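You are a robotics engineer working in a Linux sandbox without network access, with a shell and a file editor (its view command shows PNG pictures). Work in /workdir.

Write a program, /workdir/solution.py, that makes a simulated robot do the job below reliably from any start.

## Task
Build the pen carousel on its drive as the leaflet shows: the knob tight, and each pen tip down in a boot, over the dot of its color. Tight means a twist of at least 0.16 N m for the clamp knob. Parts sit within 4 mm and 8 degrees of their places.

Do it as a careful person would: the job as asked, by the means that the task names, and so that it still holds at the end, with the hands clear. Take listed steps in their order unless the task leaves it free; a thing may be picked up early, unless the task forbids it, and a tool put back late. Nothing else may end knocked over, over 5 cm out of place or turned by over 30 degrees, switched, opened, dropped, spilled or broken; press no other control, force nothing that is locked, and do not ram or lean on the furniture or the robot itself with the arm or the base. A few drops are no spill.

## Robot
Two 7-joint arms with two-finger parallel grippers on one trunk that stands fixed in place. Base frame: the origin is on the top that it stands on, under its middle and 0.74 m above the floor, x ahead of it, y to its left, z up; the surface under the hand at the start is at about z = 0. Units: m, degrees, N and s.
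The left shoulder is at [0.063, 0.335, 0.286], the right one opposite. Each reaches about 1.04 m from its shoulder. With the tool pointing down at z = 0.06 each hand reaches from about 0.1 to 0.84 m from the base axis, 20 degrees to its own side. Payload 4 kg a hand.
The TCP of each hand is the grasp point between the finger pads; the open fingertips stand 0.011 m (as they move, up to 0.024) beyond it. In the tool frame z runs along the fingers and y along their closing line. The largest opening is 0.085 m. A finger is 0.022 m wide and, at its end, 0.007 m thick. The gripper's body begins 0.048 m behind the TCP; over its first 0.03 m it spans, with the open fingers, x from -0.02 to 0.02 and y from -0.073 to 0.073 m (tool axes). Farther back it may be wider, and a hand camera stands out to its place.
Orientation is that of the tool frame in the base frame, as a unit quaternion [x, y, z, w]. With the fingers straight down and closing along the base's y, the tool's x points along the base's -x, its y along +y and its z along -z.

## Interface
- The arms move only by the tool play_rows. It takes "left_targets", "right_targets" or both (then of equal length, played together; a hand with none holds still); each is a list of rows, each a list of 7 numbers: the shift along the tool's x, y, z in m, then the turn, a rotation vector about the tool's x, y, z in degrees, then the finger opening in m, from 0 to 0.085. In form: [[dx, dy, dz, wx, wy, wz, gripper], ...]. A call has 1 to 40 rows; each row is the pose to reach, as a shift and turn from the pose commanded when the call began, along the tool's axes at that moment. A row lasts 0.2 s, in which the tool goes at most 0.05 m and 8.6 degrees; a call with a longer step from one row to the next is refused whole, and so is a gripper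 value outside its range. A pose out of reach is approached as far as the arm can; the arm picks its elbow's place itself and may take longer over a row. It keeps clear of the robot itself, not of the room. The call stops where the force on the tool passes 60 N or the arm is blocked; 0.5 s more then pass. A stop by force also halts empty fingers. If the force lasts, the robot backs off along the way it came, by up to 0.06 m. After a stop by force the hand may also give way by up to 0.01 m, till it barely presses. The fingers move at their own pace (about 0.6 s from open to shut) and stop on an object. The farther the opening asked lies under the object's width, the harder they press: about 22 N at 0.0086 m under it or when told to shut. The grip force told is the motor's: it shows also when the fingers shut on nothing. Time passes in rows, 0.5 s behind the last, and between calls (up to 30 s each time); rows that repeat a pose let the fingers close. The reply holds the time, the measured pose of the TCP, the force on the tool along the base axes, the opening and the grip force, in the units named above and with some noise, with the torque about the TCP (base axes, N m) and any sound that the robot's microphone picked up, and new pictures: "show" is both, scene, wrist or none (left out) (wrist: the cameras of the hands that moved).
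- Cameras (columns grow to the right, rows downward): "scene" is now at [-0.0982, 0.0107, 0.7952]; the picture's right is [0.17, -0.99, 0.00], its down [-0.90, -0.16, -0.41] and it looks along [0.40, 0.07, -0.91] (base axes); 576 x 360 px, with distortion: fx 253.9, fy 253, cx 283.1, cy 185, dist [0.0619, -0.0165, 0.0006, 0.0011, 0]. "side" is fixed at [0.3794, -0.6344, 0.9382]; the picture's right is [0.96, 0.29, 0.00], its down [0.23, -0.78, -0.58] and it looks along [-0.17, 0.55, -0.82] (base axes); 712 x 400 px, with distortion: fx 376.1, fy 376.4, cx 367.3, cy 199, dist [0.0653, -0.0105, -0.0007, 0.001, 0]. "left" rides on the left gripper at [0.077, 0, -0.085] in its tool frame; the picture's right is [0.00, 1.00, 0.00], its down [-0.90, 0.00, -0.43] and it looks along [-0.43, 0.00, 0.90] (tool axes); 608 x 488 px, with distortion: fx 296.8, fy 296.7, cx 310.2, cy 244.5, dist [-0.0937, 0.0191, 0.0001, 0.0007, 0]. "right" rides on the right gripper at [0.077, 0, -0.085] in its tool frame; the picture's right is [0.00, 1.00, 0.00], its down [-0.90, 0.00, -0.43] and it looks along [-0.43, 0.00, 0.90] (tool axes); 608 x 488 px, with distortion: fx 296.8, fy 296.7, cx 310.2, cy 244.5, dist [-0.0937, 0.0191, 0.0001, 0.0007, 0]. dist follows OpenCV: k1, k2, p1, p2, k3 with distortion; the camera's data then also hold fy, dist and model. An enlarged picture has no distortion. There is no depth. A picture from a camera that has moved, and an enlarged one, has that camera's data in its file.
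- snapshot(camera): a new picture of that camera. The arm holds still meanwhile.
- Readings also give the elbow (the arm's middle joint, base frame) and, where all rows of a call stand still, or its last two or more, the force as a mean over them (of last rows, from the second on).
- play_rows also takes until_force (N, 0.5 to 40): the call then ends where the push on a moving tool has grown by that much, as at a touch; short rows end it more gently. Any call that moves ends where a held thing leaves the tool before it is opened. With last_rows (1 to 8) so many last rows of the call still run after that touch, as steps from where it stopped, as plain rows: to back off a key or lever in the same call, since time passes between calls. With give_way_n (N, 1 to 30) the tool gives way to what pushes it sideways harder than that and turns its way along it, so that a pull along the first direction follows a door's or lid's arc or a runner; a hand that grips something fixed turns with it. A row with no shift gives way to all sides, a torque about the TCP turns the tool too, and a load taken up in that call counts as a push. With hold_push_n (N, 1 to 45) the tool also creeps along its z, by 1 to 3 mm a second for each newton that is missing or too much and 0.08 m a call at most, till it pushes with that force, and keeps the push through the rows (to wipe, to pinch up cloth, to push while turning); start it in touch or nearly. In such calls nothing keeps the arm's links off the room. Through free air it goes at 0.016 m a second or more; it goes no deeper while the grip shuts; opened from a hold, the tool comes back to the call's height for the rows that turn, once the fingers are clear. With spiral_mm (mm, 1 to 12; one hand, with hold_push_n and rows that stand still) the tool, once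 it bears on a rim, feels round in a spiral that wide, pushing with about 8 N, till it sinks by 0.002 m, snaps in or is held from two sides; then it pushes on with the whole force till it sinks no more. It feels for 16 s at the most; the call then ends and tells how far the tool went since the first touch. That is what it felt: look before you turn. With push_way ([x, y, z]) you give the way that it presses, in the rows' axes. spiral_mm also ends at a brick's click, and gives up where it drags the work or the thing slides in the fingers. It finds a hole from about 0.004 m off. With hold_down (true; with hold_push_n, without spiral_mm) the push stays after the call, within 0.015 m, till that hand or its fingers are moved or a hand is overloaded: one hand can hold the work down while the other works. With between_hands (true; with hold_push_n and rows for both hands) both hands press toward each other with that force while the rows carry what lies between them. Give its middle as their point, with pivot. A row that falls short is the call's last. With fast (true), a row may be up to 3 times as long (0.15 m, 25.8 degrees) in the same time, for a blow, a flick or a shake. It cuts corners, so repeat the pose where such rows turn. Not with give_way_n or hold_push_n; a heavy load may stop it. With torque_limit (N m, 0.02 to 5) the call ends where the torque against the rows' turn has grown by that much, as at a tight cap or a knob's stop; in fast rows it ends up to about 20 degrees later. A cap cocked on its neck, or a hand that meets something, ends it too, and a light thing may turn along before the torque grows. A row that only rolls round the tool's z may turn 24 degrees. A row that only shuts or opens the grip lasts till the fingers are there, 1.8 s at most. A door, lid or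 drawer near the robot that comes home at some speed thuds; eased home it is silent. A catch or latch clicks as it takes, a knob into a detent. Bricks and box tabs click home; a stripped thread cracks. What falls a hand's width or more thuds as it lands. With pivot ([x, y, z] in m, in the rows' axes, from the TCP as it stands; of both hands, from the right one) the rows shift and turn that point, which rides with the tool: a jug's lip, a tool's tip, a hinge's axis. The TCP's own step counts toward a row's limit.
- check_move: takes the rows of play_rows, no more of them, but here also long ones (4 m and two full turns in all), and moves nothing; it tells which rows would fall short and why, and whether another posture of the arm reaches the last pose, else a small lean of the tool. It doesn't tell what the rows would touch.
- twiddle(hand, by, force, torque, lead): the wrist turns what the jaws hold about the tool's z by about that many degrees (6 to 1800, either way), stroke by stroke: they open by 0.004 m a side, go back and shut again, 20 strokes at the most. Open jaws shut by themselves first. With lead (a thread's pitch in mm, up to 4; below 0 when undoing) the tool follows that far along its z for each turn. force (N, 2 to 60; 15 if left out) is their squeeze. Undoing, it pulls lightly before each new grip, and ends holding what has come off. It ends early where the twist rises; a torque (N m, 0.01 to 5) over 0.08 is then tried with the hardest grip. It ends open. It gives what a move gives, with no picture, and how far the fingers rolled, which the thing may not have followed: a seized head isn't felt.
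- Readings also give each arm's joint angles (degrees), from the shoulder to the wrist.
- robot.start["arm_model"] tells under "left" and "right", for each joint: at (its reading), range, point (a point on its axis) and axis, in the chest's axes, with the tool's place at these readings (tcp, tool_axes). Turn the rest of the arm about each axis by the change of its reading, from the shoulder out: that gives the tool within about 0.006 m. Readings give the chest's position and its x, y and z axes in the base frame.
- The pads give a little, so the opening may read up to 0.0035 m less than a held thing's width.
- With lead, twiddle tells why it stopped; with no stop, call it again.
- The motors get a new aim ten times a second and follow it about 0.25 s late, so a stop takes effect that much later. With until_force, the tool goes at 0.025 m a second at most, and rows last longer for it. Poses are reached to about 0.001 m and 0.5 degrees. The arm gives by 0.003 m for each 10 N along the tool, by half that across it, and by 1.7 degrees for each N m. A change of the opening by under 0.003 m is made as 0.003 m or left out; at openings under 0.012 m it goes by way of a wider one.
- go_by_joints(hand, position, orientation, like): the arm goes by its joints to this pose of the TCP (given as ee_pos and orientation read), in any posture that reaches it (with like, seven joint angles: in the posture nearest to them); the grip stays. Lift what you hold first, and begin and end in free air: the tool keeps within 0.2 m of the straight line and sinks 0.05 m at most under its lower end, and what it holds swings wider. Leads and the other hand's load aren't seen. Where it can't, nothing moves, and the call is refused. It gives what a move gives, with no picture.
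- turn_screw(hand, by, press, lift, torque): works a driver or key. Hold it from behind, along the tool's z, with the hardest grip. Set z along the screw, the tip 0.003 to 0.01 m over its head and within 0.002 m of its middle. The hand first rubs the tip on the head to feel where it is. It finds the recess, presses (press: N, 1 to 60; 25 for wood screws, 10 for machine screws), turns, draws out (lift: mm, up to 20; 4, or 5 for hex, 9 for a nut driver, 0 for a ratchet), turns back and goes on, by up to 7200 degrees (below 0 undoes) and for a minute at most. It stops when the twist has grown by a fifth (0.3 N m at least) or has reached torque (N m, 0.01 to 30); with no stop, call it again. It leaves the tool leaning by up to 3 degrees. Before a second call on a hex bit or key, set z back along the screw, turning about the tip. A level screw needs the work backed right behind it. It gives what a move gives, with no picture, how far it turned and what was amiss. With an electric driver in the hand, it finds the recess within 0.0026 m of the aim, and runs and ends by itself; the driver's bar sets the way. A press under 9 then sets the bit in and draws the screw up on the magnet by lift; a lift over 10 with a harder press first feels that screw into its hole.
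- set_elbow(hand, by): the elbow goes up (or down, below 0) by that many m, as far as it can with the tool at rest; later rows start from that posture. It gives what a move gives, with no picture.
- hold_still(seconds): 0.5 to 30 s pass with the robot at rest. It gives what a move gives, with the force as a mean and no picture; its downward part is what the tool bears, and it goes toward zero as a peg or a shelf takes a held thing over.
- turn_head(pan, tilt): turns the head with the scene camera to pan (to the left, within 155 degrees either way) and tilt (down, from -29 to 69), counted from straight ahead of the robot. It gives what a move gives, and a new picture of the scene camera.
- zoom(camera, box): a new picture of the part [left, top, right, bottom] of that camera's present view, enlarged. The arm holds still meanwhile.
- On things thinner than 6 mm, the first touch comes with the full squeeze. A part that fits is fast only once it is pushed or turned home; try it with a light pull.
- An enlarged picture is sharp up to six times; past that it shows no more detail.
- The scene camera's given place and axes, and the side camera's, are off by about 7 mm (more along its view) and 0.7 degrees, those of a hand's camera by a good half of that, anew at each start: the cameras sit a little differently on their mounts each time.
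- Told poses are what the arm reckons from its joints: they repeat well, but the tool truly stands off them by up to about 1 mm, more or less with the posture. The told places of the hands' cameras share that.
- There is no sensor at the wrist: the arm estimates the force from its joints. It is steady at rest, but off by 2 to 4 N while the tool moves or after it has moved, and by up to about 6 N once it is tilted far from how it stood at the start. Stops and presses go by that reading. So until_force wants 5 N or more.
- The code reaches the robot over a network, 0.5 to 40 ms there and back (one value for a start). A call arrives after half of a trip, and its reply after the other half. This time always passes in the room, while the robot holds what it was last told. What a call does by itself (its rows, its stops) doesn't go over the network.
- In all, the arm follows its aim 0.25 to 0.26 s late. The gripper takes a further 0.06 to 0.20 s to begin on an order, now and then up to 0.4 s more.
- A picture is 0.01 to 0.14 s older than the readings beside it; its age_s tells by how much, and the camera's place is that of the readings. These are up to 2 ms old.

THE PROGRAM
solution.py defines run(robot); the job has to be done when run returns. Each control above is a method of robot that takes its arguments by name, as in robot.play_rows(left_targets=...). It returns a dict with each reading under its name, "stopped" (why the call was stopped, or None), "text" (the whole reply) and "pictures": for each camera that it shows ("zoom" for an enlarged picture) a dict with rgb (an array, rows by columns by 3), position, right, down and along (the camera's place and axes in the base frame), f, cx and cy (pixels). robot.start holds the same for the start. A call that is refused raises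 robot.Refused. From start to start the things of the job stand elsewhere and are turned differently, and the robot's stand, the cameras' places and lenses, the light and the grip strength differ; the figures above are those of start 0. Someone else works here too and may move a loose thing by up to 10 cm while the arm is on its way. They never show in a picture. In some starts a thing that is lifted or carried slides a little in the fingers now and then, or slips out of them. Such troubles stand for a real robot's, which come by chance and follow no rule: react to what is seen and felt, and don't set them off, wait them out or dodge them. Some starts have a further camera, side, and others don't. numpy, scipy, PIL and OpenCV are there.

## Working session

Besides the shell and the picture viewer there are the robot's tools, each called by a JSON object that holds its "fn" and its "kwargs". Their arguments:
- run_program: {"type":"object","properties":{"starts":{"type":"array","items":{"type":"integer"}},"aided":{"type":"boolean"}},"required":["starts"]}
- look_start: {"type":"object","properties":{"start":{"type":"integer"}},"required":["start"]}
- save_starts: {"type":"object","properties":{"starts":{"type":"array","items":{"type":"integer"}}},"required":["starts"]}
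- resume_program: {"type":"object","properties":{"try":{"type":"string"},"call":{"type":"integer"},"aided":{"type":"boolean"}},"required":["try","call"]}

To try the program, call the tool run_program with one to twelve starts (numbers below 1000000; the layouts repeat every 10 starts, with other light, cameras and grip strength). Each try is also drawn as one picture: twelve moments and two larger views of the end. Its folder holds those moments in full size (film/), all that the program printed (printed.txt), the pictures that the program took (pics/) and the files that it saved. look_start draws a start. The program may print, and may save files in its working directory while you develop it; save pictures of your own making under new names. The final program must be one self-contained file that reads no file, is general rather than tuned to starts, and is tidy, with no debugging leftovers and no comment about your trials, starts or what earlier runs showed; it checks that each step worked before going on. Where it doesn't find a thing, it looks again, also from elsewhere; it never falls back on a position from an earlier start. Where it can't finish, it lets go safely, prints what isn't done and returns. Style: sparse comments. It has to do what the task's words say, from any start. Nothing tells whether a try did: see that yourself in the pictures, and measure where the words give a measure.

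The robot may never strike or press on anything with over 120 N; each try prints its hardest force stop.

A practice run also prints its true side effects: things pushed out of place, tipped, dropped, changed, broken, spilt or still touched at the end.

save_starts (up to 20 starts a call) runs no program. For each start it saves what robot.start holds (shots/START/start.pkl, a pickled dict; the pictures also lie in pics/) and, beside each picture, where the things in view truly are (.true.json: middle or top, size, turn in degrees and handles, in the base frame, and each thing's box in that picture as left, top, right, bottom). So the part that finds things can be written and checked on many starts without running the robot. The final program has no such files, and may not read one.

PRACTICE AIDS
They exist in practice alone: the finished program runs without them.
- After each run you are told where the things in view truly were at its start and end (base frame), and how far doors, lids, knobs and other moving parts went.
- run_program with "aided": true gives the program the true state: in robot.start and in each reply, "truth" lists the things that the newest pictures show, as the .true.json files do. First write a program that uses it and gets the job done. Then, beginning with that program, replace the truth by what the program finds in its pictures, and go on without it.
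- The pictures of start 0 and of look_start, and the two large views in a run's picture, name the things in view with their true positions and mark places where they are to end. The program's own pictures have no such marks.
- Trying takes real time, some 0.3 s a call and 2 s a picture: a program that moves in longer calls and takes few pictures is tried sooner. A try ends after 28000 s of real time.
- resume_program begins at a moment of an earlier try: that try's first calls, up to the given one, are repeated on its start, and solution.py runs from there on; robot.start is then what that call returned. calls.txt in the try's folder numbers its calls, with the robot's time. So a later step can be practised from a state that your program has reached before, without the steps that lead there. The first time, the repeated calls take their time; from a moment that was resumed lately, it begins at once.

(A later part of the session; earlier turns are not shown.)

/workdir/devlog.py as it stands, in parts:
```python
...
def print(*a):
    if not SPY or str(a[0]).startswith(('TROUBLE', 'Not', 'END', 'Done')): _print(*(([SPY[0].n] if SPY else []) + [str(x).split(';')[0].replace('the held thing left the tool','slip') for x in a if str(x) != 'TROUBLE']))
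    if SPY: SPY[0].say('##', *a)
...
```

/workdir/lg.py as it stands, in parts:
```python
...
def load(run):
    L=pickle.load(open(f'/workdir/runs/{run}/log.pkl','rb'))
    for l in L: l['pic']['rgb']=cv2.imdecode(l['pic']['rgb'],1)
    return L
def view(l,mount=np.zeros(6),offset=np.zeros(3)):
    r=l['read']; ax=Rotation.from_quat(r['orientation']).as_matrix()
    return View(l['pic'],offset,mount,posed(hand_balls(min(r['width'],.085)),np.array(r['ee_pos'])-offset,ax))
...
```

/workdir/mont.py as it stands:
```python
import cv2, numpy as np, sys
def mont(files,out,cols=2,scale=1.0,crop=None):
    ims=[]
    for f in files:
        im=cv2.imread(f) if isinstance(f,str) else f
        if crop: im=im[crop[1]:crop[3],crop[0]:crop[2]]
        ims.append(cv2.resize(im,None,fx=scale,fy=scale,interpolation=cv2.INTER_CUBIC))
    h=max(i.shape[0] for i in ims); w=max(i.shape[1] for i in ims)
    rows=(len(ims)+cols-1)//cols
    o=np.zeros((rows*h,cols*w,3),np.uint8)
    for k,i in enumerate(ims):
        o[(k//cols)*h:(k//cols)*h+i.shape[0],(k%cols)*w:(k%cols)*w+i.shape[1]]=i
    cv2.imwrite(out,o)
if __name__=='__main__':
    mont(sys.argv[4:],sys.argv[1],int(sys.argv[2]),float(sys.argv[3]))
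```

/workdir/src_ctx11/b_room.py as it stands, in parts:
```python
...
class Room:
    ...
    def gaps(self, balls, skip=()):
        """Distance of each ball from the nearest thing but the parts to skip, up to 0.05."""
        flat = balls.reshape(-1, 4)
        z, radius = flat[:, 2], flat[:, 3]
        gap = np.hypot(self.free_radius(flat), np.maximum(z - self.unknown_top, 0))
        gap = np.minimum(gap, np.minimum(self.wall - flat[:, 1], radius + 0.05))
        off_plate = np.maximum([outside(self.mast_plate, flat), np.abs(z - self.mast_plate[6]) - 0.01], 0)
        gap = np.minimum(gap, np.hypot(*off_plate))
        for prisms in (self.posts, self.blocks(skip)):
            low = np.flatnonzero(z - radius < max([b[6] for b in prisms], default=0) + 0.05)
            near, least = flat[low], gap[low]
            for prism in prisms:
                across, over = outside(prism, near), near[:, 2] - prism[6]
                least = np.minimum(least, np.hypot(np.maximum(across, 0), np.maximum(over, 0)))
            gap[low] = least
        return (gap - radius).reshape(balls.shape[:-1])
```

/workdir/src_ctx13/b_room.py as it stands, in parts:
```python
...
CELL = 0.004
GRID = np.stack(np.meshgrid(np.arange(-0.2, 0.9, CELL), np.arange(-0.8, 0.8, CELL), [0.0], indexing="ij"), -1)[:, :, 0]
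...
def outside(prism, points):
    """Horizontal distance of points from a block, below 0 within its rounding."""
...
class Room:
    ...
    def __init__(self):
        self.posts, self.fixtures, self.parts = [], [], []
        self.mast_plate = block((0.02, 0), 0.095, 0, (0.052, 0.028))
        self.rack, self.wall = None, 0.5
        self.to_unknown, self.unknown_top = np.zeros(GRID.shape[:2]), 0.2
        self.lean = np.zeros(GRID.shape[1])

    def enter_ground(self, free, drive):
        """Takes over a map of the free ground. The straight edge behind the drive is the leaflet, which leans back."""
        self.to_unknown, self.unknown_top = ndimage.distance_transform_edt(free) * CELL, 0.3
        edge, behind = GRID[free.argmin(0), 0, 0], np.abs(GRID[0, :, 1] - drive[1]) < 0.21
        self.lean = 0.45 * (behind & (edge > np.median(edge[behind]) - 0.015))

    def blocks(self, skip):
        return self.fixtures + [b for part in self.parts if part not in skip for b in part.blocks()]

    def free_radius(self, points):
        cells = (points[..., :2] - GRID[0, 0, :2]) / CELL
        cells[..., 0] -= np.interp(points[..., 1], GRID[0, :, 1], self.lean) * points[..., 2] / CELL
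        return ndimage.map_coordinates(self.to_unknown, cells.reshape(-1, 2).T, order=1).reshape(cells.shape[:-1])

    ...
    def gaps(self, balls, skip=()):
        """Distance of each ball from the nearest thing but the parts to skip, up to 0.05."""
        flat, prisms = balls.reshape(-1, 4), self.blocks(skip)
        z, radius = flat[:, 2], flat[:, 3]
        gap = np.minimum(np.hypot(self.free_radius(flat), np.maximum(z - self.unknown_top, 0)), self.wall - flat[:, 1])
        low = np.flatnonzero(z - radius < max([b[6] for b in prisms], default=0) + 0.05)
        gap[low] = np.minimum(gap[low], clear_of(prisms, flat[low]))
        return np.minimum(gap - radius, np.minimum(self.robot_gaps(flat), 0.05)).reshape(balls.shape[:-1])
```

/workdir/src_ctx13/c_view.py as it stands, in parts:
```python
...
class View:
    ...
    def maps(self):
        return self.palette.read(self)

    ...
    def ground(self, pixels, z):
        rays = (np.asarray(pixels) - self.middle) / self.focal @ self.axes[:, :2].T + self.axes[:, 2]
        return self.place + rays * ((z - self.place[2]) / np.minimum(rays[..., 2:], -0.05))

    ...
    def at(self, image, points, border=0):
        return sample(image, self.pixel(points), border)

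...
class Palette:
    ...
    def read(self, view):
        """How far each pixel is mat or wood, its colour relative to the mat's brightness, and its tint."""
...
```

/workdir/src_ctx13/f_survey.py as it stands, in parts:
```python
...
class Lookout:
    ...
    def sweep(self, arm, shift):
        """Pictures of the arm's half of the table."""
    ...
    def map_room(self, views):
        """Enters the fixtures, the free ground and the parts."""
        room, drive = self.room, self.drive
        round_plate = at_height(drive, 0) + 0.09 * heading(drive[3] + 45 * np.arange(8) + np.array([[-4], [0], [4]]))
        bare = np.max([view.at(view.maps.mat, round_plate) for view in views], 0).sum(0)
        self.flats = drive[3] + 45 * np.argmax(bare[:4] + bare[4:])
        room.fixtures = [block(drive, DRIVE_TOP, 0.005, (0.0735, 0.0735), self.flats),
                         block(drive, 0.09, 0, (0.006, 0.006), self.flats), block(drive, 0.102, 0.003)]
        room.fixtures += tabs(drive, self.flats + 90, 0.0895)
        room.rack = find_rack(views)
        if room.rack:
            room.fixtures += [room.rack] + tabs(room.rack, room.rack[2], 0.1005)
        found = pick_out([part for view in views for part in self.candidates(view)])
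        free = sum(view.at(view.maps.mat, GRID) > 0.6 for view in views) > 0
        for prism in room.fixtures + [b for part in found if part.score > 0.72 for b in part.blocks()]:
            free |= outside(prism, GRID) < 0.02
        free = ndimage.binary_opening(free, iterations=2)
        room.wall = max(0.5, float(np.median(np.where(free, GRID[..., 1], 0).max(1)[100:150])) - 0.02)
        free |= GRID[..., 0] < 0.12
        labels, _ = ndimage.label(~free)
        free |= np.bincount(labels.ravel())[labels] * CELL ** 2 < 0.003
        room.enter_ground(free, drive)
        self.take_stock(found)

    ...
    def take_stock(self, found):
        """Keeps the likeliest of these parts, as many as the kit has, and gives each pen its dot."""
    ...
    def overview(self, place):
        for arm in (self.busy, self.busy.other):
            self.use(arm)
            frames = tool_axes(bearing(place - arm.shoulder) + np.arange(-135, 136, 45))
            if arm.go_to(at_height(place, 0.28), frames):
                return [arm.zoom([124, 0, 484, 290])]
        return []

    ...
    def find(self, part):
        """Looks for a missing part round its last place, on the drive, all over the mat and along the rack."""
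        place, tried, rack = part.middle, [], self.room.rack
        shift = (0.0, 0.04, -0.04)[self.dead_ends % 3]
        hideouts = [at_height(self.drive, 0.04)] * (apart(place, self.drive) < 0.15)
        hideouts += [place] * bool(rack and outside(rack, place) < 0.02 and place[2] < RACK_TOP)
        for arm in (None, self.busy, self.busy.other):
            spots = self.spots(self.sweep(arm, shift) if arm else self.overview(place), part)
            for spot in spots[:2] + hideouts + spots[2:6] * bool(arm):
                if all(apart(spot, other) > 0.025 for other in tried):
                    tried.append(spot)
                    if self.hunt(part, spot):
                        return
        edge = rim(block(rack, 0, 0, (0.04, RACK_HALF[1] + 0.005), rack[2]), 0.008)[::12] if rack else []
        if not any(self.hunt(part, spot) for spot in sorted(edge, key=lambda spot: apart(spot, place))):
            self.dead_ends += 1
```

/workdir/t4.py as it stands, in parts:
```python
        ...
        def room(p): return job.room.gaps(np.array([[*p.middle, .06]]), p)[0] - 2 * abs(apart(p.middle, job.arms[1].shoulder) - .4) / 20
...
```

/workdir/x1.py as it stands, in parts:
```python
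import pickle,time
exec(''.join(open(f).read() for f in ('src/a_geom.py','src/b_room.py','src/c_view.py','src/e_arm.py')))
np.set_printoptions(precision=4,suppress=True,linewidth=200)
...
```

View /workdir/v/a.png

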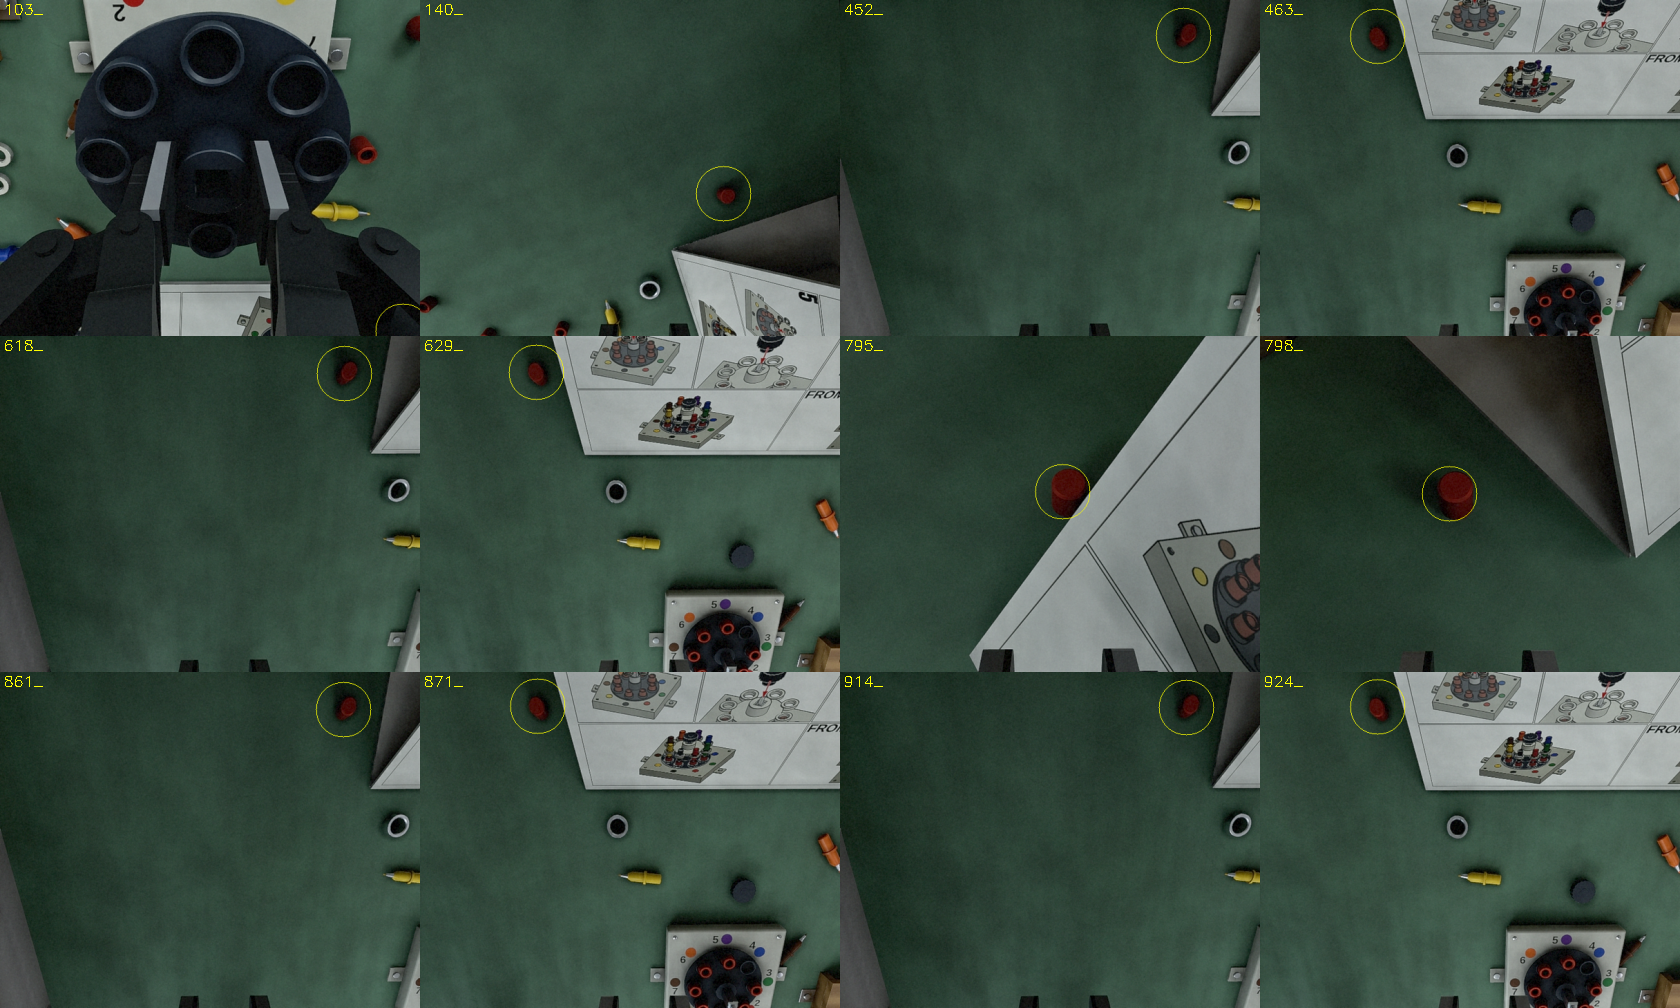

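View /workdir/v/b.png

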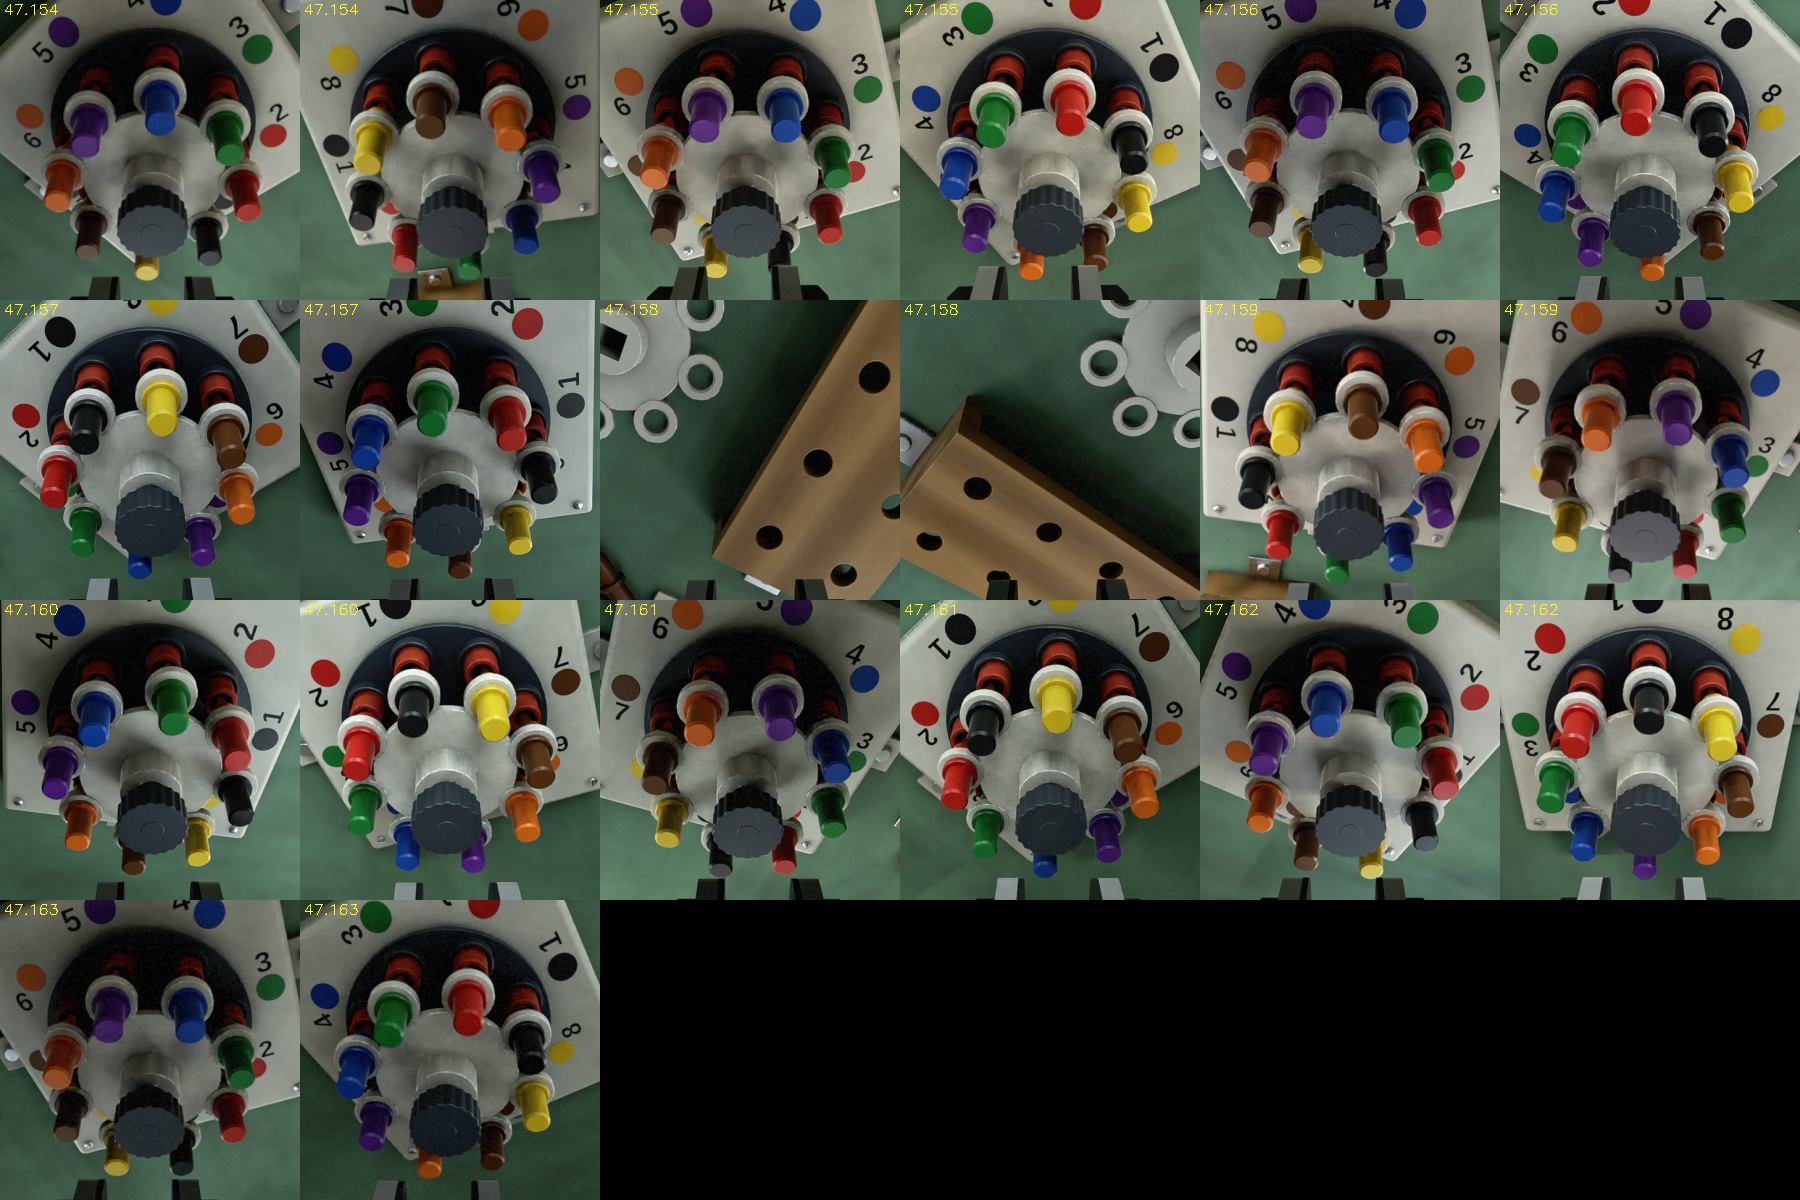

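```bash
cd /workdir && awk '$4=="play_rows"{printf "%s ",$1}' runs/047_start158/calls.txt; echo; python3 - <<'E'
import glob,json,os,numpy as np
for f in sorted(glob.glob('runs/047_start158/pics/*_zoom.json')):
    j=json.load(open(f)); n=int(os.path.basename(f)[:3]); p=np.array(j['position']); 
    if 115<n<175 or 560<n<612: 
        import cv2; h,w=cv2.imread(f[:-5]+'.png').shape[:2]
        d=np.array(j['along'])+np.array(j['right'])*(w/2-j['cx'])/j['f']+np.array(j['down'])*(h/2-j['cy'])/j['f']; print(n,(p-d*p[2]/d[2])[:2].round(2),round(p[2],2),end='; ')
E
cat src/e_arm.py | sed -n 1,226p
```

```text
77 78 79 80 84 85 86 87 88 92 93 94 95 99 100 101 102 103 108 109 110 111 112 113 156 157 158 159 163 164 165 166 185 186 187 188 190 191 192 193 196 197 198 199 204 205 206 207 208 212 213 214 215 219 220 221 222 223 227 228 229 230 234 235 236 237 238 242 243 244 245 249 250 251 252 253 257 258 259 260 264 265 266 267 268 272 273 274 275 280 281 282 283 284 345 346 347 348 349 350 351 357 358 359 360 361 362 363 367 368 369 370 372 373 374 375 376 556 837 
119 [ 0.2  -0.04] 0.22; 120 [ 0.28 -0.07] 0.22; 127 [ 0.33 -0.07] 0.21; 131 [0.55 0.16] 0.21; 140 [0.55 0.21] 0.37; 142 [0.47 0.33] 0.43; 144 [0.33 0.33] 0.42; 146 [0.15 0.33] 0.41; 149 [0.15 0.09] 0.41; 151 [0.33 0.09] 0.42; 153 [0.47 0.09] 0.42; 156 [ 0.47 -0.41] 0.42; 158 [ 0.33 -0.41] 0.43; 160 [ 0.15 -0.41] 0.41; 163 [ 0.15 -0.14] 0.41; 165 [ 0.33 -0.14] 0.42; 167 [ 0.47 -0.14] 0.42; 169 [0.39 0.05] 0.23; 171 [0.39 0.04] 0.23; 174 [0.4  0.05] 0.23; 562 [ 0.15 -0.41] 0.41; 564 [ 0.15 -0.14] 0.41; 566 [ 0.33 -0.14] 0.42; 568 [ 0.47 -0.14] 0.43; 571 [0.47 0.33] 0.42; 573 [0.33 0.33] 0.43; 575 [0.15 0.33] 0.41; 577 [0.15 0.09] 0.41; 579 [0.33 0.09] 0.43; 581 [0.47 0.09] 0.43; 583 [ 0.32 -0.28] 0.22; 585 [ 0.32 -0.28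] 0.25; 587 [ 0.32 -0.28] 0.24; 589 [ 0.23 -0.29] 0.24; 591 [ 0.23 -0.28] 0.25; 595 [ 0.23 -0.28] 0.25; 597 [ 0.32 -0.36] 0.24; 599 [ 0.32 -0.36] 0.26; 601 [ 0.32 -0.37] 0.24; 603 [ 0.23 -0.37] 0.24; 605 [ 0.23 -0.36] 0.26; 607 [ 0.22 -0.36] 0.24; 610 [ 0.27 -0.07] 0.37; 

class Trouble(Exception):
    """A step that didn't work and has to be tried anew."""


class Arm:
    def __init__(self, robot, name, room):
        self.robot, self.name, self.room = robot, name, room
        self.kinematics = Kinematics(robot.start["arm_model"][name], np.array(robot.start["chest position"]))
        self.shoulder = self.kinematics.shoulder
        self.side = np.sign(self.shoulder[1])
        self.other = self.load = self.palette = None
        self.mount, self.offset, self.failed, self.trail = np.zeros(6), np.zeros(3), [], deque(maxlen=16)
        self.read(robot.start)
        self.aim, self.at_rest = (self.p, self.axes), self.bulk()
        self.opening = min(self.width, 0.085)

    def read(self, reply):
        self.p = reply[self.name + "_ee_pos"] - self.offset
        self.axes = Rotation.from_quat(reply[self.name + "_orientation"]).as_matrix()
        self.q = np.array(reply[self.name + "_joint angles"], float)
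        self.trail.append(self.q)
        self.width, self.squeeze = reply[self.name + "_width"], reply[self.name + "_finger_force"]
        self.stopped = reply.get("stopped")
        if self.stopped or "approached as far as" in reply.get("text", ""):
            self.aim = self.p, self.axes

    def link_balls(self, q):
        """The forearm's balls, then the upper arm's."""
        elbow, wrist, _, _ = self.kinematics.forward(q)
        points = [wrist + t * (elbow - wrist) for t in (0, 0.25, 0.5, 0.75, 1)]
        points += [elbow + t * (self.shoulder - elbow) for t in (0.25, 0.5, 0.75)]
        radii = np.broadcast_to([0.065, 0.055, 0.055, 0.055, 0.07, 0.06, 0.06, 0.06], wrist.shape[:-1] + (8,))
        return np.concatenate([np.stack(points, -2), radii[..., None]], -1)

    def bulk(self):
        hand = np.vstack([hand_balls(0.085)[-13:], [0, 0, 0, 0.06]])
        return np.vstack([self.link_balls(self.q), posed(hand, self.p, self.axes)])

    def arm_gaps(self, q):
        """Distance of the links and the gripper's body from the room and from the other arm at rest."""
        rest = self.other.at_rest
        _, _, p, axes = self.kinematics.forward(q)
        links = self.link_balls(q)
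        balls = np.concatenate([links, posed(np.vstack([hand_balls(0.04)[-7:], [0, 0, -0.03, 0.07]]), p, axes)], -2)
        between = np.linalg.norm(balls[..., None, :3] - rest[:, :3], axis=-1) - balls[..., 3:] - rest[:, 3]
        return np.concatenate([self.room.gaps(links[..., :6, :]), between.min(-1) - 0.01, links[..., :1, 2] - 0.09], -1)

    def posture(self, p, axes):
        """For each path (poses along the last axis) the best joint angles, and their merit: below 0 if none will do."""
        swivels = np.array([0.0, -20, 20, -40, 40, -60, 60]).reshape((-1,) + (1,) * (p.ndim - 1))
        q, room = self.kinematics.inverse(p + 0 * swivels[..., None], axes, swivels)
        ease = ((room - [8, 6, 8, 1, 8, 5, 10]) / [20, 15, 20, 6, 20, 10, 25]).min(-1)
        ease = np.minimum(ease, np.minimum(np.abs(q[..., 5]) - 4, q[..., 3] - 25) / 12)
        smooth = np.abs(np.diff(q, axis=-2, prepend=q[..., :1, :])).max(-1) < 40
        merit = np.where(smooth, np.minimum(ease, 1), -1).min(-1)
        able = merit > 0
        merit[able] = np.minimum(merit[able], self.arm_gaps(q[able]).min((-1, -2)) / 0.03)
        merit = np.where(merit > 0, merit * (1 - np.abs(swivels[..., 0]) / 200), -1)
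        best = merit.argmax(0)[None]
        return np.take_along_axis(q, best[..., None, None], 0)[0], merit.max(0)

    def all_gaps(self, q):
        _, _, p, axes = self.kinematics.forward(q)
        balls = hand_balls(max(self.width, self.opening))
        balls = posed(balls if self.load is None else np.vstack([balls, self.load.balls()]), p, axes)
        return np.hstack([np.minimum(self.room.gaps(balls), balls[..., 2] - balls[..., 3]), self.arm_gaps(q)])

    def passable(self, start, end, margin):
        """Whether turning all joints evenly from start to end is free, and tame enough for go_by_joints."""
        q = np.linspace(start, end, int(np.abs(end - start).max() / 3) + 8)
        p = self.kinematics.forward(q)[2]
        way = p[-1] - p[0]
        along = np.clip((p - p[0]) @ way / (way @ way + 1e-9), 0, 1)
        astray = np.linalg.norm(p - p[0] - along[:, None] * way, axis=1).max()
        if astray > 0.17 or p[:, 2].min() < min(p[0, 2], p[-1, 2]) - 0.035:
            return False
        gaps = self.all_gaps(q)
        at_ends = np.minimum(gaps[0], gaps[-1])
        return bool((gaps >= np.minimum(at_ends - 0.3 * np.abs(at_ends) - 0.001, margin)).all())

    def waypoints(self, goal):
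        """Postures over both ends, between them, and in the open in front of the shoulder."""
        _, _, ends, frames = self.kinematics.forward(np.array([self.q, goal]))
        turn = Rotation.from_matrix(frames[0].T @ frames[1]).as_rotvec()
        poses = [(ends[0] + t * (ends[1] - ends[0]) + rise * UP, frames[0] @ Rotation.from_rotvec(t * turn).as_matrix())
                 for t in (0, 0.25, 0.5, 0.75, 1) for rise in (0.025, 0.06, 0.15)]
        poses += [(at_height(self.shoulder, z) + out * heading(way), tool_axes(way + spin))
                  for out, z in ((0.33, 0.3), (0.36, 0.17))
                  for way in self.side * np.array([-60, -30, 0]) for spin in range(-150, 151, 50)]
        q, merit = self.posture(*(np.array(column)[:, None] for column in zip(*poses)))
        return q[merit > 0, 0]

    def detours(self, goal, count):
        """Postures strewn round the direct way."""
        chance = np.random.default_rng(0)
        along = np.clip(chance.uniform(-0.2, 1.2, (count, 1)), 0, 1)
        q = self.q + along * (goal - self.q) + chance.normal(0, 15, (count, 7))
        low, high = self.kinematics.range.T
        return q[((q > low + 5) & (q < high - 5)).all(1) & (self.kinematics.forward(q)[3][:, 2, 2] < -0.3)]

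    def travel(self, p, axes, goal):
        """Goes by the joints to a pose with the posture goal, over waypoints where needed; False if there is no way."""
        for strewn, margin in ((0, 0.02), (400, 0.02), (400, 0.007)):
            stops = np.vstack([self.waypoints(goal), self.trail, self.detours(goal, strewn)])
            stops = stops[self.all_gaps(stops).min(1) > 0.6 * margin][:140]
            if self.follow_route(np.vstack([self.q, goal, stops]), (p, axes), margin):
                return True
        return False

    def lengths(self, nodes):
        """The length of the way between any two postures; a high way counts more with a load, which could fall far."""
        steps = nodes - nodes[:, None]
        turn = np.abs(steps).max(-1)
        if self.load is not None:
            heights = self.kinematics.forward(nodes[:, None] + np.multiply.outer([0.2, 0.5, 0.8], steps))[2][..., 2]
            turn *= 1 + 25 * np.maximum(heights - 0.17, 0).mean(0)
        return turn + 25

    def follow_route(self, nodes, end, margin):
        """Takes the shortest free route from the first posture to the second; False if there is none."""
        cost, alike = self.lengths(nodes), np.abs(nodes - nodes[:, None]).max(-1) < 15
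        here, checked, refusals = 0, set(), np.zeros(len(nodes))
        while here != 1:
            route = [here]
            following = dijkstra(cost, indices=1, directed=False, return_predecessors=True)[1]
            while route[-1] != 1:
                route.append(following[route[-1]])
                if route[-1] < 0:
                    return False
            legs = [leg for leg in zip(route, route[1:]) if leg not in checked]
            barred = next((leg for leg in legs if not self.passable(*nodes[list(leg)], margin)), None)
            checked.update(legs[:legs.index(barred)] if barred else legs)
            stop = route[1]
            if barred:
                cost[barred] = cost[barred[::-1]] = 0
            elif self.swing(*(end if stop == 1 else self.kinematics.forward(nodes[stop])[2:]), nodes[stop]):
                here = stop
            else:
                refusals += alike[stop]
                refused = np.outer(alike[here] | (refusals[stop] > 2), alike[stop])
                cost[refused | refused.T] = 0
        return True

    def swing(self, p, axes, like):
        self.aim, before = (p, axes), self.aim
        try:
            self.read(self.robot.go_by_joints(hand=self.name, position=(p + self.offset).tolist(), like=like.tolist(),
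                                              orientation=Rotation.from_matrix(axes).as_quat().tolist()))
        except self.robot.Refused:
            self.aim = before
            return False
        if self.stopped:
            raise Trouble(self.stopped)
        return True

    def go_to(self, p, axes, bonus=0.0):
        """Travels to the handiest of these poses; False if none can be reached."""
        p = np.broadcast_to(p, axes.shape[:-1])
        q, merit = self.posture(p[:, None], axes[:, None])
        free = (merit > 0) & (self.room.gaps(posed(hand_balls(self.opening), p, axes)).min(-1) > 0.01)
        order = np.argsort(np.abs(q[:, 0] - self.q).max(-1) / 300 - merit - bonus)
        return any(self.travel(p[i], axes[i], q[i, 0]) for i in order[free[order]][:3])

    def reach(self, plan, shift, posture):
        """Travels to a plan's pose, shifted."""
        if not self.travel(plan.p + shift, plan.axes, posture):
            self.shun(plan)
            raise Trouble("the %s arm has no free way" % self.name)

    def move(self, p, axes=None, step=0.045, opening=None, **options):
        """A straight move; returns why it stopped, or None."""
        start, frame = self.aim
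        axes = frame if axes is None else axes
        self.opening = self.opening if opening is None else opening
        whole = np.r_[frame.T @ (p - start), Rotation.from_matrix(frame.T @ axes).as_rotvec(degrees=True)]
        count = math.ceil(max(np.linalg.norm(whole[:3]) / step, np.linalg.norm(whole[3:]) / 8, 1))
        rows = [[*(whole * k).tolist(), float(self.opening)] for k in np.linspace(0, 1, min(count, 40) + 1)[1:]]
        self.aim = np.array(p), axes
        self.read(self.robot.play_rows(**{self.name + "_targets": rows}, **options))
        return self.stopped

    def lower(self, p):
        """Feels its way down to p; gives how far above it the tool ended."""
        self.move(p, step=0.005, until_force=10)
        return self.p[2] - p[2]

    def feel_in(self, p):
        """From a touch on a hole's rim, feels its way in; gives how far above p the tool ended."""
        self.move(self.p)
        self.move(self.aim[0], hold_push_n=6, spiral_mm=3, push_way=(self.axes.T @ -UP).tolist())
        return self.p[2] - p[2]

    def twist(self, torque):
        """Screws on what lies between the fingers; gives the torque that stopped it, or 0."""
        reply = self.robot.twiddle(hand=self.name, by=900, force=15, torque=torque, lead=1)
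        self.read(reply)
        self.aim = self.p, self.axes
        slipping = re.search(r"at about ([\d.]+) N m", reply["text"])
        return float(slipping[1]) if slipping else torque * ("rose to the torque" in (self.stopped or ""))

    def shun(self, plan):
        self.failed.append(plan)

    def check_load(self):
        if self.stopped or self.squeeze < 2:
            raise Trouble(self.stopped or "the %s slipped out" % self.load.kind)

    def grip(self, opening):
        return self.move(self.aim[0], opening=opening)

    def zoom(self, box):
        picture = self.robot.zoom(camera=self.name, box=[int(round(v)) for v in box])["pictures"]["zoom"]
        return View(picture, self.offset, self.mount, posed(hand_balls(self.width), self.p, self.axes), self.palette)

    def look(self, target, radius):
        """An enlarged picture of a ball of that radius."""
        lens = self.robot.start["pictures"][self.name]
        size = np.array(lens["rgb"].shape[1::-1])
        sight = LENS_AXES @ (self.axes.T @ (target - self.p) - LENS) - self.mount[:3]
        ahead = max(sight[2], 0.03)
        middle = np.array([lens["cx"], lens["cy"]]) + lens["f"] * sight[:2] / ahead
        half = size / size[1] * np.clip(lens["f"] * radius / ahead, size[1] / 12, size[1] / 2)
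        middle = np.clip(middle, half, size - half)
        return self.zoom([*(middle - half), *(middle + half)])
```

```bash
cd /workdir && cat > q38.py <<'E'
import pickle,cv2,numpy as np
from mont import mont
ims=[]
import os
ks=sorted(int(k) for k in os.listdir('shots'))[:10]
for k in ks:
    z=pickle.load(open(f'shots/{k}/start.pkl','rb')); c=z['pictures']['scene']
    X,Y=np.meshgrid(np.arange(1.0,-.1,-.004),np.arange(.8,-.9,-.004),indexing='ij'); d=np.dstack([X,Y,0*X])-c['position']; w=d@c['along']
    x,y=d@c['right']/w,d@c['down']/w; r=x*x+y*y; D=c.get('dist',[0,0]); s=1+D[0]*r+D[1]*r*r
    im=cv2.remap(np.ascontiguousarray(c['rgb'][...,::-1]),(c['cx']+c['f']*x*s).astype('f'),(c['cy']+c['f']*y*s).astype('f'),1); im=(255*(im/255.)**.7).astype(np.uint8)
    for g in (.6,.7,.8): cv2.line(im,(0,int((1-g)/.004)),(30,int((1-g)/.004)),(0,255,255),1); cv2.line(im,(110,int((1-g)/.004)),(130,int((1-g)/.004)),(0,255,255),1)
    cv2.putText(im,str(k),(3,14),0,.5,(0,255,255),1); ims.append(im)
mont(ims,'v/a.png',4)
E
python3 q38.py
```

```text
(no output)
```

View /workdir/v/a.png

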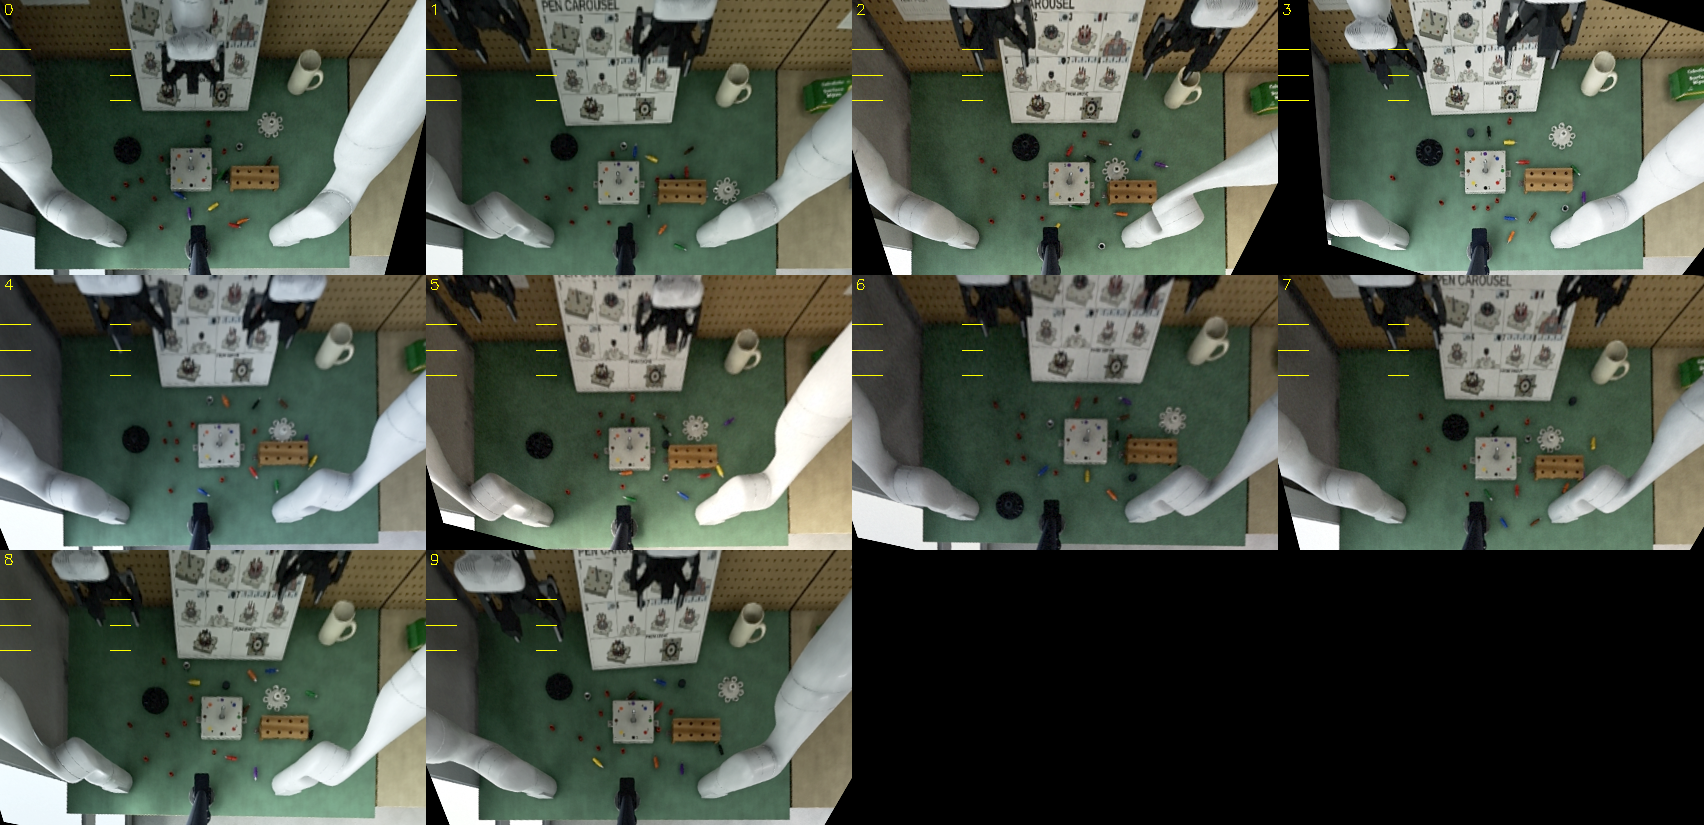

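```bash
cd /workdir && python3 - <<'E'
p='src/b_room.py'; s=open(p).read()
s=s.replace('''        self.rack, self.wall = None, 0.5
''','''        self.rack, self.walls = None, np.array([0.7, 0.5])
        self.mat_seen = np.zeros(GRID.shape[:2], bool)
''')
s=s.replace('''    def enter_ground(self, free, drive):
        """Takes over a map of the free ground. The straight edge behind the drive is the leaflet, which leans back."""
''','''    def enter_ground(self, views, drive):
        """Adds the mat in these views to the free ground. The edge behind the drive is the leaflet, which leans back."""
        self.mat_seen |= sum(view.at(view.maps.mat, GRID) > 0.6 for view in views) > 0
        free = ndimage.binary_opening(self.mat_seen, iterations=2)
        far, left = np.where(free, GRID[..., 0], 0).max(0), np.where(free, GRID[..., 1], 0).max(1)
        self.walls = np.maximum(self.walls, [np.sort(far)[-15] - 0.01, np.median(left[100:150]) - 0.02])
        free |= GRID[..., 0] < 0.12
        labels, _ = ndimage.label(~free)
        free |= np.bincount(labels.ravel())[labels] * CELL ** 2 < 0.003
''')
s=s.replace('''        gap = np.minimum(np.hypot(self.free_radius(flat), np.maximum(z - self.unknown_top, 0)), self.wall - flat[:, 1])
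''','''        gap = np.hypot(self.free_radius(flat), np.maximum(z - self.unknown_top, 0))
        gap = np.minimum(gap, np.minimum(self.walls[0] - flat[:, 0], self.walls[1] - flat[:, 1]))
''')
open(p,'w').write(s)
p='src/f_survey.py'; s=open(p).read()
a=s.index('        free = sum(view.at(view.maps.mat, GRID) > 0.6'); b=s.index('        self.take_stock(found)')
s=s[:a]+'''        for prism in room.fixtures + [b for part in found if part.score > 0.72 for b in part.blocks()]:
            room.mat_seen |= outside(prism, GRID) < 0.02
        room.enter_ground(views, drive)
'''+s[b:]
s=s.replace('''        shift = (0.0, 0.04, -0.04)[self.dead_ends % 3]
''','''        shift = (0.0, 0.09, -0.04, 0.04)[self.dead_ends % 4]
''')
s=s.replace('''            spots = self.spots(self.sweep(arm, shift) if arm else self.overview(place), part)
''','''            views = self.sweep(arm, shift) if arm else self.overview(place)
            self.room.enter_ground(views, self.drive)
            spots = self.spots(views, part)
''')
open(p,'w').write(s)
E
grep -n "\.wall\b" src/*.py; awk 'length>120 && !/# DEV/{print FILENAME": "FNR}' src/*.py; sed -n '/^class View/,/^class Palette/p' src/c_view.py; cat t3.py; sed -n '/^def view/,/^def /p' x7.py dev.py lg.py 2>/dev/null| head -20
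```

```text
src/b_room.py: 74
class View:
    """An enlarged picture of a hand camera; mount corrects the told place of the camera."""

    def __init__(self, picture, offset, mount, hand, palette=None):
        self.raw, self.palette = np.asarray(picture["rgb"]), palette
        told = np.array([picture[key] for key in ("right", "down", "along")]).T
        self.told = picture["position"] - offset, Rotation.from_matrix(told).as_matrix()
        self.focal, self.middle = picture["f"], np.array([picture["cx"], picture["cy"]])
        self.size, self.hand = np.array(self.raw.shape[1::-1]), hand
        self.correct(mount)

    @property
    def rgb(self):
        return self.raw.astype(np.float32)

    @property
    @functools.lru_cache(3)
    def soft(self):
        """The smoothed picture, in units of its grain."""
        soft = cv2.GaussianBlur(np.sqrt(self.rgb + 6), (0, 0), 1.0)
        return soft / max(float(np.median(np.linalg.norm(soft[2:] - soft[:-2], axis=-1))), 0.04)

    @property
    @functools.lru_cache(3)
    def maps(self):
        return self.palette.read(self)

    def correct(self, mount):
        place, axes = self.told
        self.place, self.axes = place + axes @ mount[:3], axes @ Rotation.from_rotvec(mount[3:]).as_matrix()

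    def depth(self, points):
        return np.maximum((points - self.place) @ self.axes[:, 2], 1e-3)

    def pixel(self, points):
        return (points - self.place) @ self.axes[:, :2] * (self.focal / self.depth(points))[..., None] + self.middle

    def ground(self, pixels, z):
        rays = (np.asarray(pixels) - self.middle) / self.focal @ self.axes[:, :2].T + self.axes[:, 2]
        return self.place + rays * ((z - self.place[2]) / np.minimum(rays[..., 2:], -0.05))

    def across(self, point):
        """The two directions in which a shift of that point shows."""
        ray = unit(point - self.place)
        side = unit(np.cross(self.axes[:, 1], ray))
        return np.array([side, np.cross(ray, side)])

    def at(self, image, points, border=0):
        return sample(image, self.pixel(points), border)

    def cover(self, solids=()):
        """For each pixel the top of the hand or of the highest of these convex sets of points there, else -1."""
        tops = np.full(self.raw.shape[:2], -1, np.float32)
        for points in sorted(solids, key=lambda points: points[:, 2].max()):
            points = points[self.depth(points) > 0.03]
            if len(points) > 2:
                outline = cv2.convexHull(np.round(np.clip(self.pixel(points), -1e4, 1e4)).astype(np.int32))
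                cv2.fillConvexPoly(tops, outline, float(points[:, 2].max()))
        balls = self.hand[self.depth(self.hand[:, :3]) > 0.08]
        for pixel, radius in zip(self.pixel(balls[:, :3]), (balls[:, 3] + 0.0015) / self.depth(balls[:, :3])):
            cv2.circle(tops, tuple(np.round(pixel).astype(int).tolist()), int(radius * self.focal), HIDDEN, -1)
        return tops


def dot_places(drive):
    """The dots of a drive at (x, y, z, yaw)."""
    return drive[:3] + DOT_RING * heading(drive[3] + 45 * np.arange(8))


def spot_drive(view):
    """The likeliest ring of eight dots on a white plate, and how clear it is."""
    step = 0.0015
    points = patch(view.ground(view.size / 2, DRIVE_TOP), min(0.24, 110 / view.focal), step)
    pale = view.at(view.rgb.min(2), points)
    radius = np.linalg.norm(patch(0, 0.012, step), axis=-1)
    core, rim = [cv2.filter2D(pale, -1, (k / k.sum()).astype(np.float32))
                 for k in (radius < 0.0055, (radius > 0.0085) & (radius < 0.0115))]
    dot = np.clip((rim - core) / (rim + 20), 0, 0.5)
    best = (0.0, None)
    for yaw in np.arange(-22.5, 22.5, 2.5):
        shifts = np.round(DOT_RING / step * heading(yaw + 45 * np.arange(8))[:, :2]).astype(int)
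        score = np.sort([np.roll(dot, tuple(-s), (0, 1)) for s in shifts], 0)[:3].mean(0)
        cell = np.unravel_index(score.argmax(), score.shape)
        if score[cell] > best[0]:
            best = float(score[cell]), np.append(points[cell], yaw)
    return best


def find_dots(view, drive):
    """Number, pixel, colour and the plate's colour for each dot that shows whole."""
    found = []
    for k, place in enumerate(dot_places(drive)):
        points = patch(place, 0.016, 0.00025)
        rgb = view.at(view.rgb, points)
        pale = cv2.GaussianBlur(rgb.min(2), (0, 0), 1.5)
        white, dark = np.percentile(pale, 70), np.median(pale[52:77, 52:77])
        labels = ndimage.label(pale < (white + dark) / 2)[0]
        inside = labels == labels[64, 64]
        if not labels[64, 64] or dark > 0.75 * white:
            continue
        middle = points[inside].mean(0)
        radius = np.linalg.norm(points - middle, axis=-1)
        size = math.sqrt(inside.sum() / math.pi) * 0.00025
        if abs(size - DOT_RADIUS) < 0.0007 and radius[inside].max() < size + 0.0007:
            plate = np.median(rgb[(radius > 0.009) & (radius < 0.011)], 0)
            found.append((k, view.pixel(middle), np.median(rgb[radius < 0.005], 0), plate))
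    return found


def calibrate(views, drive):
    """Fits the drive's pose and the camera's mount to the dots in several views; also gives these and the error."""
    def pose(x):
        return np.array([x[0], x[1], DRIVE_TOP, x[2]])

    def errors(x):
        misses = [x[3:] / 0.08]
        for view, found in dots:
            view.correct(x[3:])
            places = dot_places(pose(x))[[dot[0] for dot in found]]
            off = view.pixel(places) - [dot[1] for dot in found]
            misses.append((off * view.depth(places)[:, None] / view.focal).ravel() * 1000)
        return np.concatenate(misses)

    x = np.r_[drive[[0, 1, 3]], np.zeros(6)]
    guesses = [np.append(spot[:3], x[2] + wrap(spot[3] - x[2], 45)) if score > 0.25 else drive
               for score, spot in map(spot_drive, views)]
    for _ in range(2):
        dots = [(view, found) for view, found in zip(views, map(find_dots, views, guesses)) if len(found) >= 4]
        fit = least_squares(errors, x, x_scale=[1, 1, 500] + [1] * 6, loss="soft_l1", f_scale=0.5)
        x, guesses = fit.x, [pose(fit.x)] * len(views)
        for view in views:
            view.correct(x[3:])
    return pose(x), x[3:], [dot for _, found in dots for dot in found], float(np.sqrt(np.mean(fit.fun ** 2)))


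def chroma(rgb):
    """Log colour ratios as complex numbers: the angle is the hue."""
    red, green, blue = np.moveaxis(np.log(rgb + 3), -1, 0)
    return red - green + 1j * (blue - green)


def ramp(value, start, end):
    return np.clip((value - start) / (end - start), 0, 1).astype(np.float32)


def mismatch(colour, others):
    """How unlike a colour is to each of the others, all relative to the mat's brightness."""
    a, b = chroma(60 * np.asarray(colour)), chroma(60 * np.asarray(others))
    hue = np.abs(np.angle(a / (b + 1e-6))) * np.minimum(np.minimum(np.abs(a), np.abs(b)), 1)
    strength = np.log((np.ptp(colour) + 0.1) / (np.ptp(others, axis=-1) + 0.1))
    vivid = ramp(np.abs(a), 0.25, 0.6) - ramp(np.abs(b), 0.25, 0.6)
    return np.sqrt((1.5 * hue) ** 2 + (0.5 * strength) ** 2 + (0.8 * vivid) ** 2)


def tint_of(tone, brightness):
    """A unit vector of the hue's cosine and sine, darkness and paleness."""
    vivid, pale = ramp(np.abs(tone + 0.05 - 0.13j), 0.33, 0.6), ramp(brightness, 0.85, 1.35)
    hue = np.angle(tone)
    return unit(np.stack([vivid * np.cos(hue), vivid * np.sin(hue), (1 - vivid) * (1 - pale), (1 - vivid) * pale], -1))


class Palette:
final_run = run
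def run(robot):
    robot = Spy(robot)
    try: final_run(robot)
    finally: dump()
def view(l,mount=np.zeros(6),offset=np.zeros(3)):
    r=l['read']; ax=Rotation.from_quat(r['orientation']).as_matrix()
    return View(l['pic'],offset,mount,posed(hand_balls(min(r['width'],.085)),np.array(r['ee_pos'])-offset,ax))
def bgr(x,g=1.0): 
```

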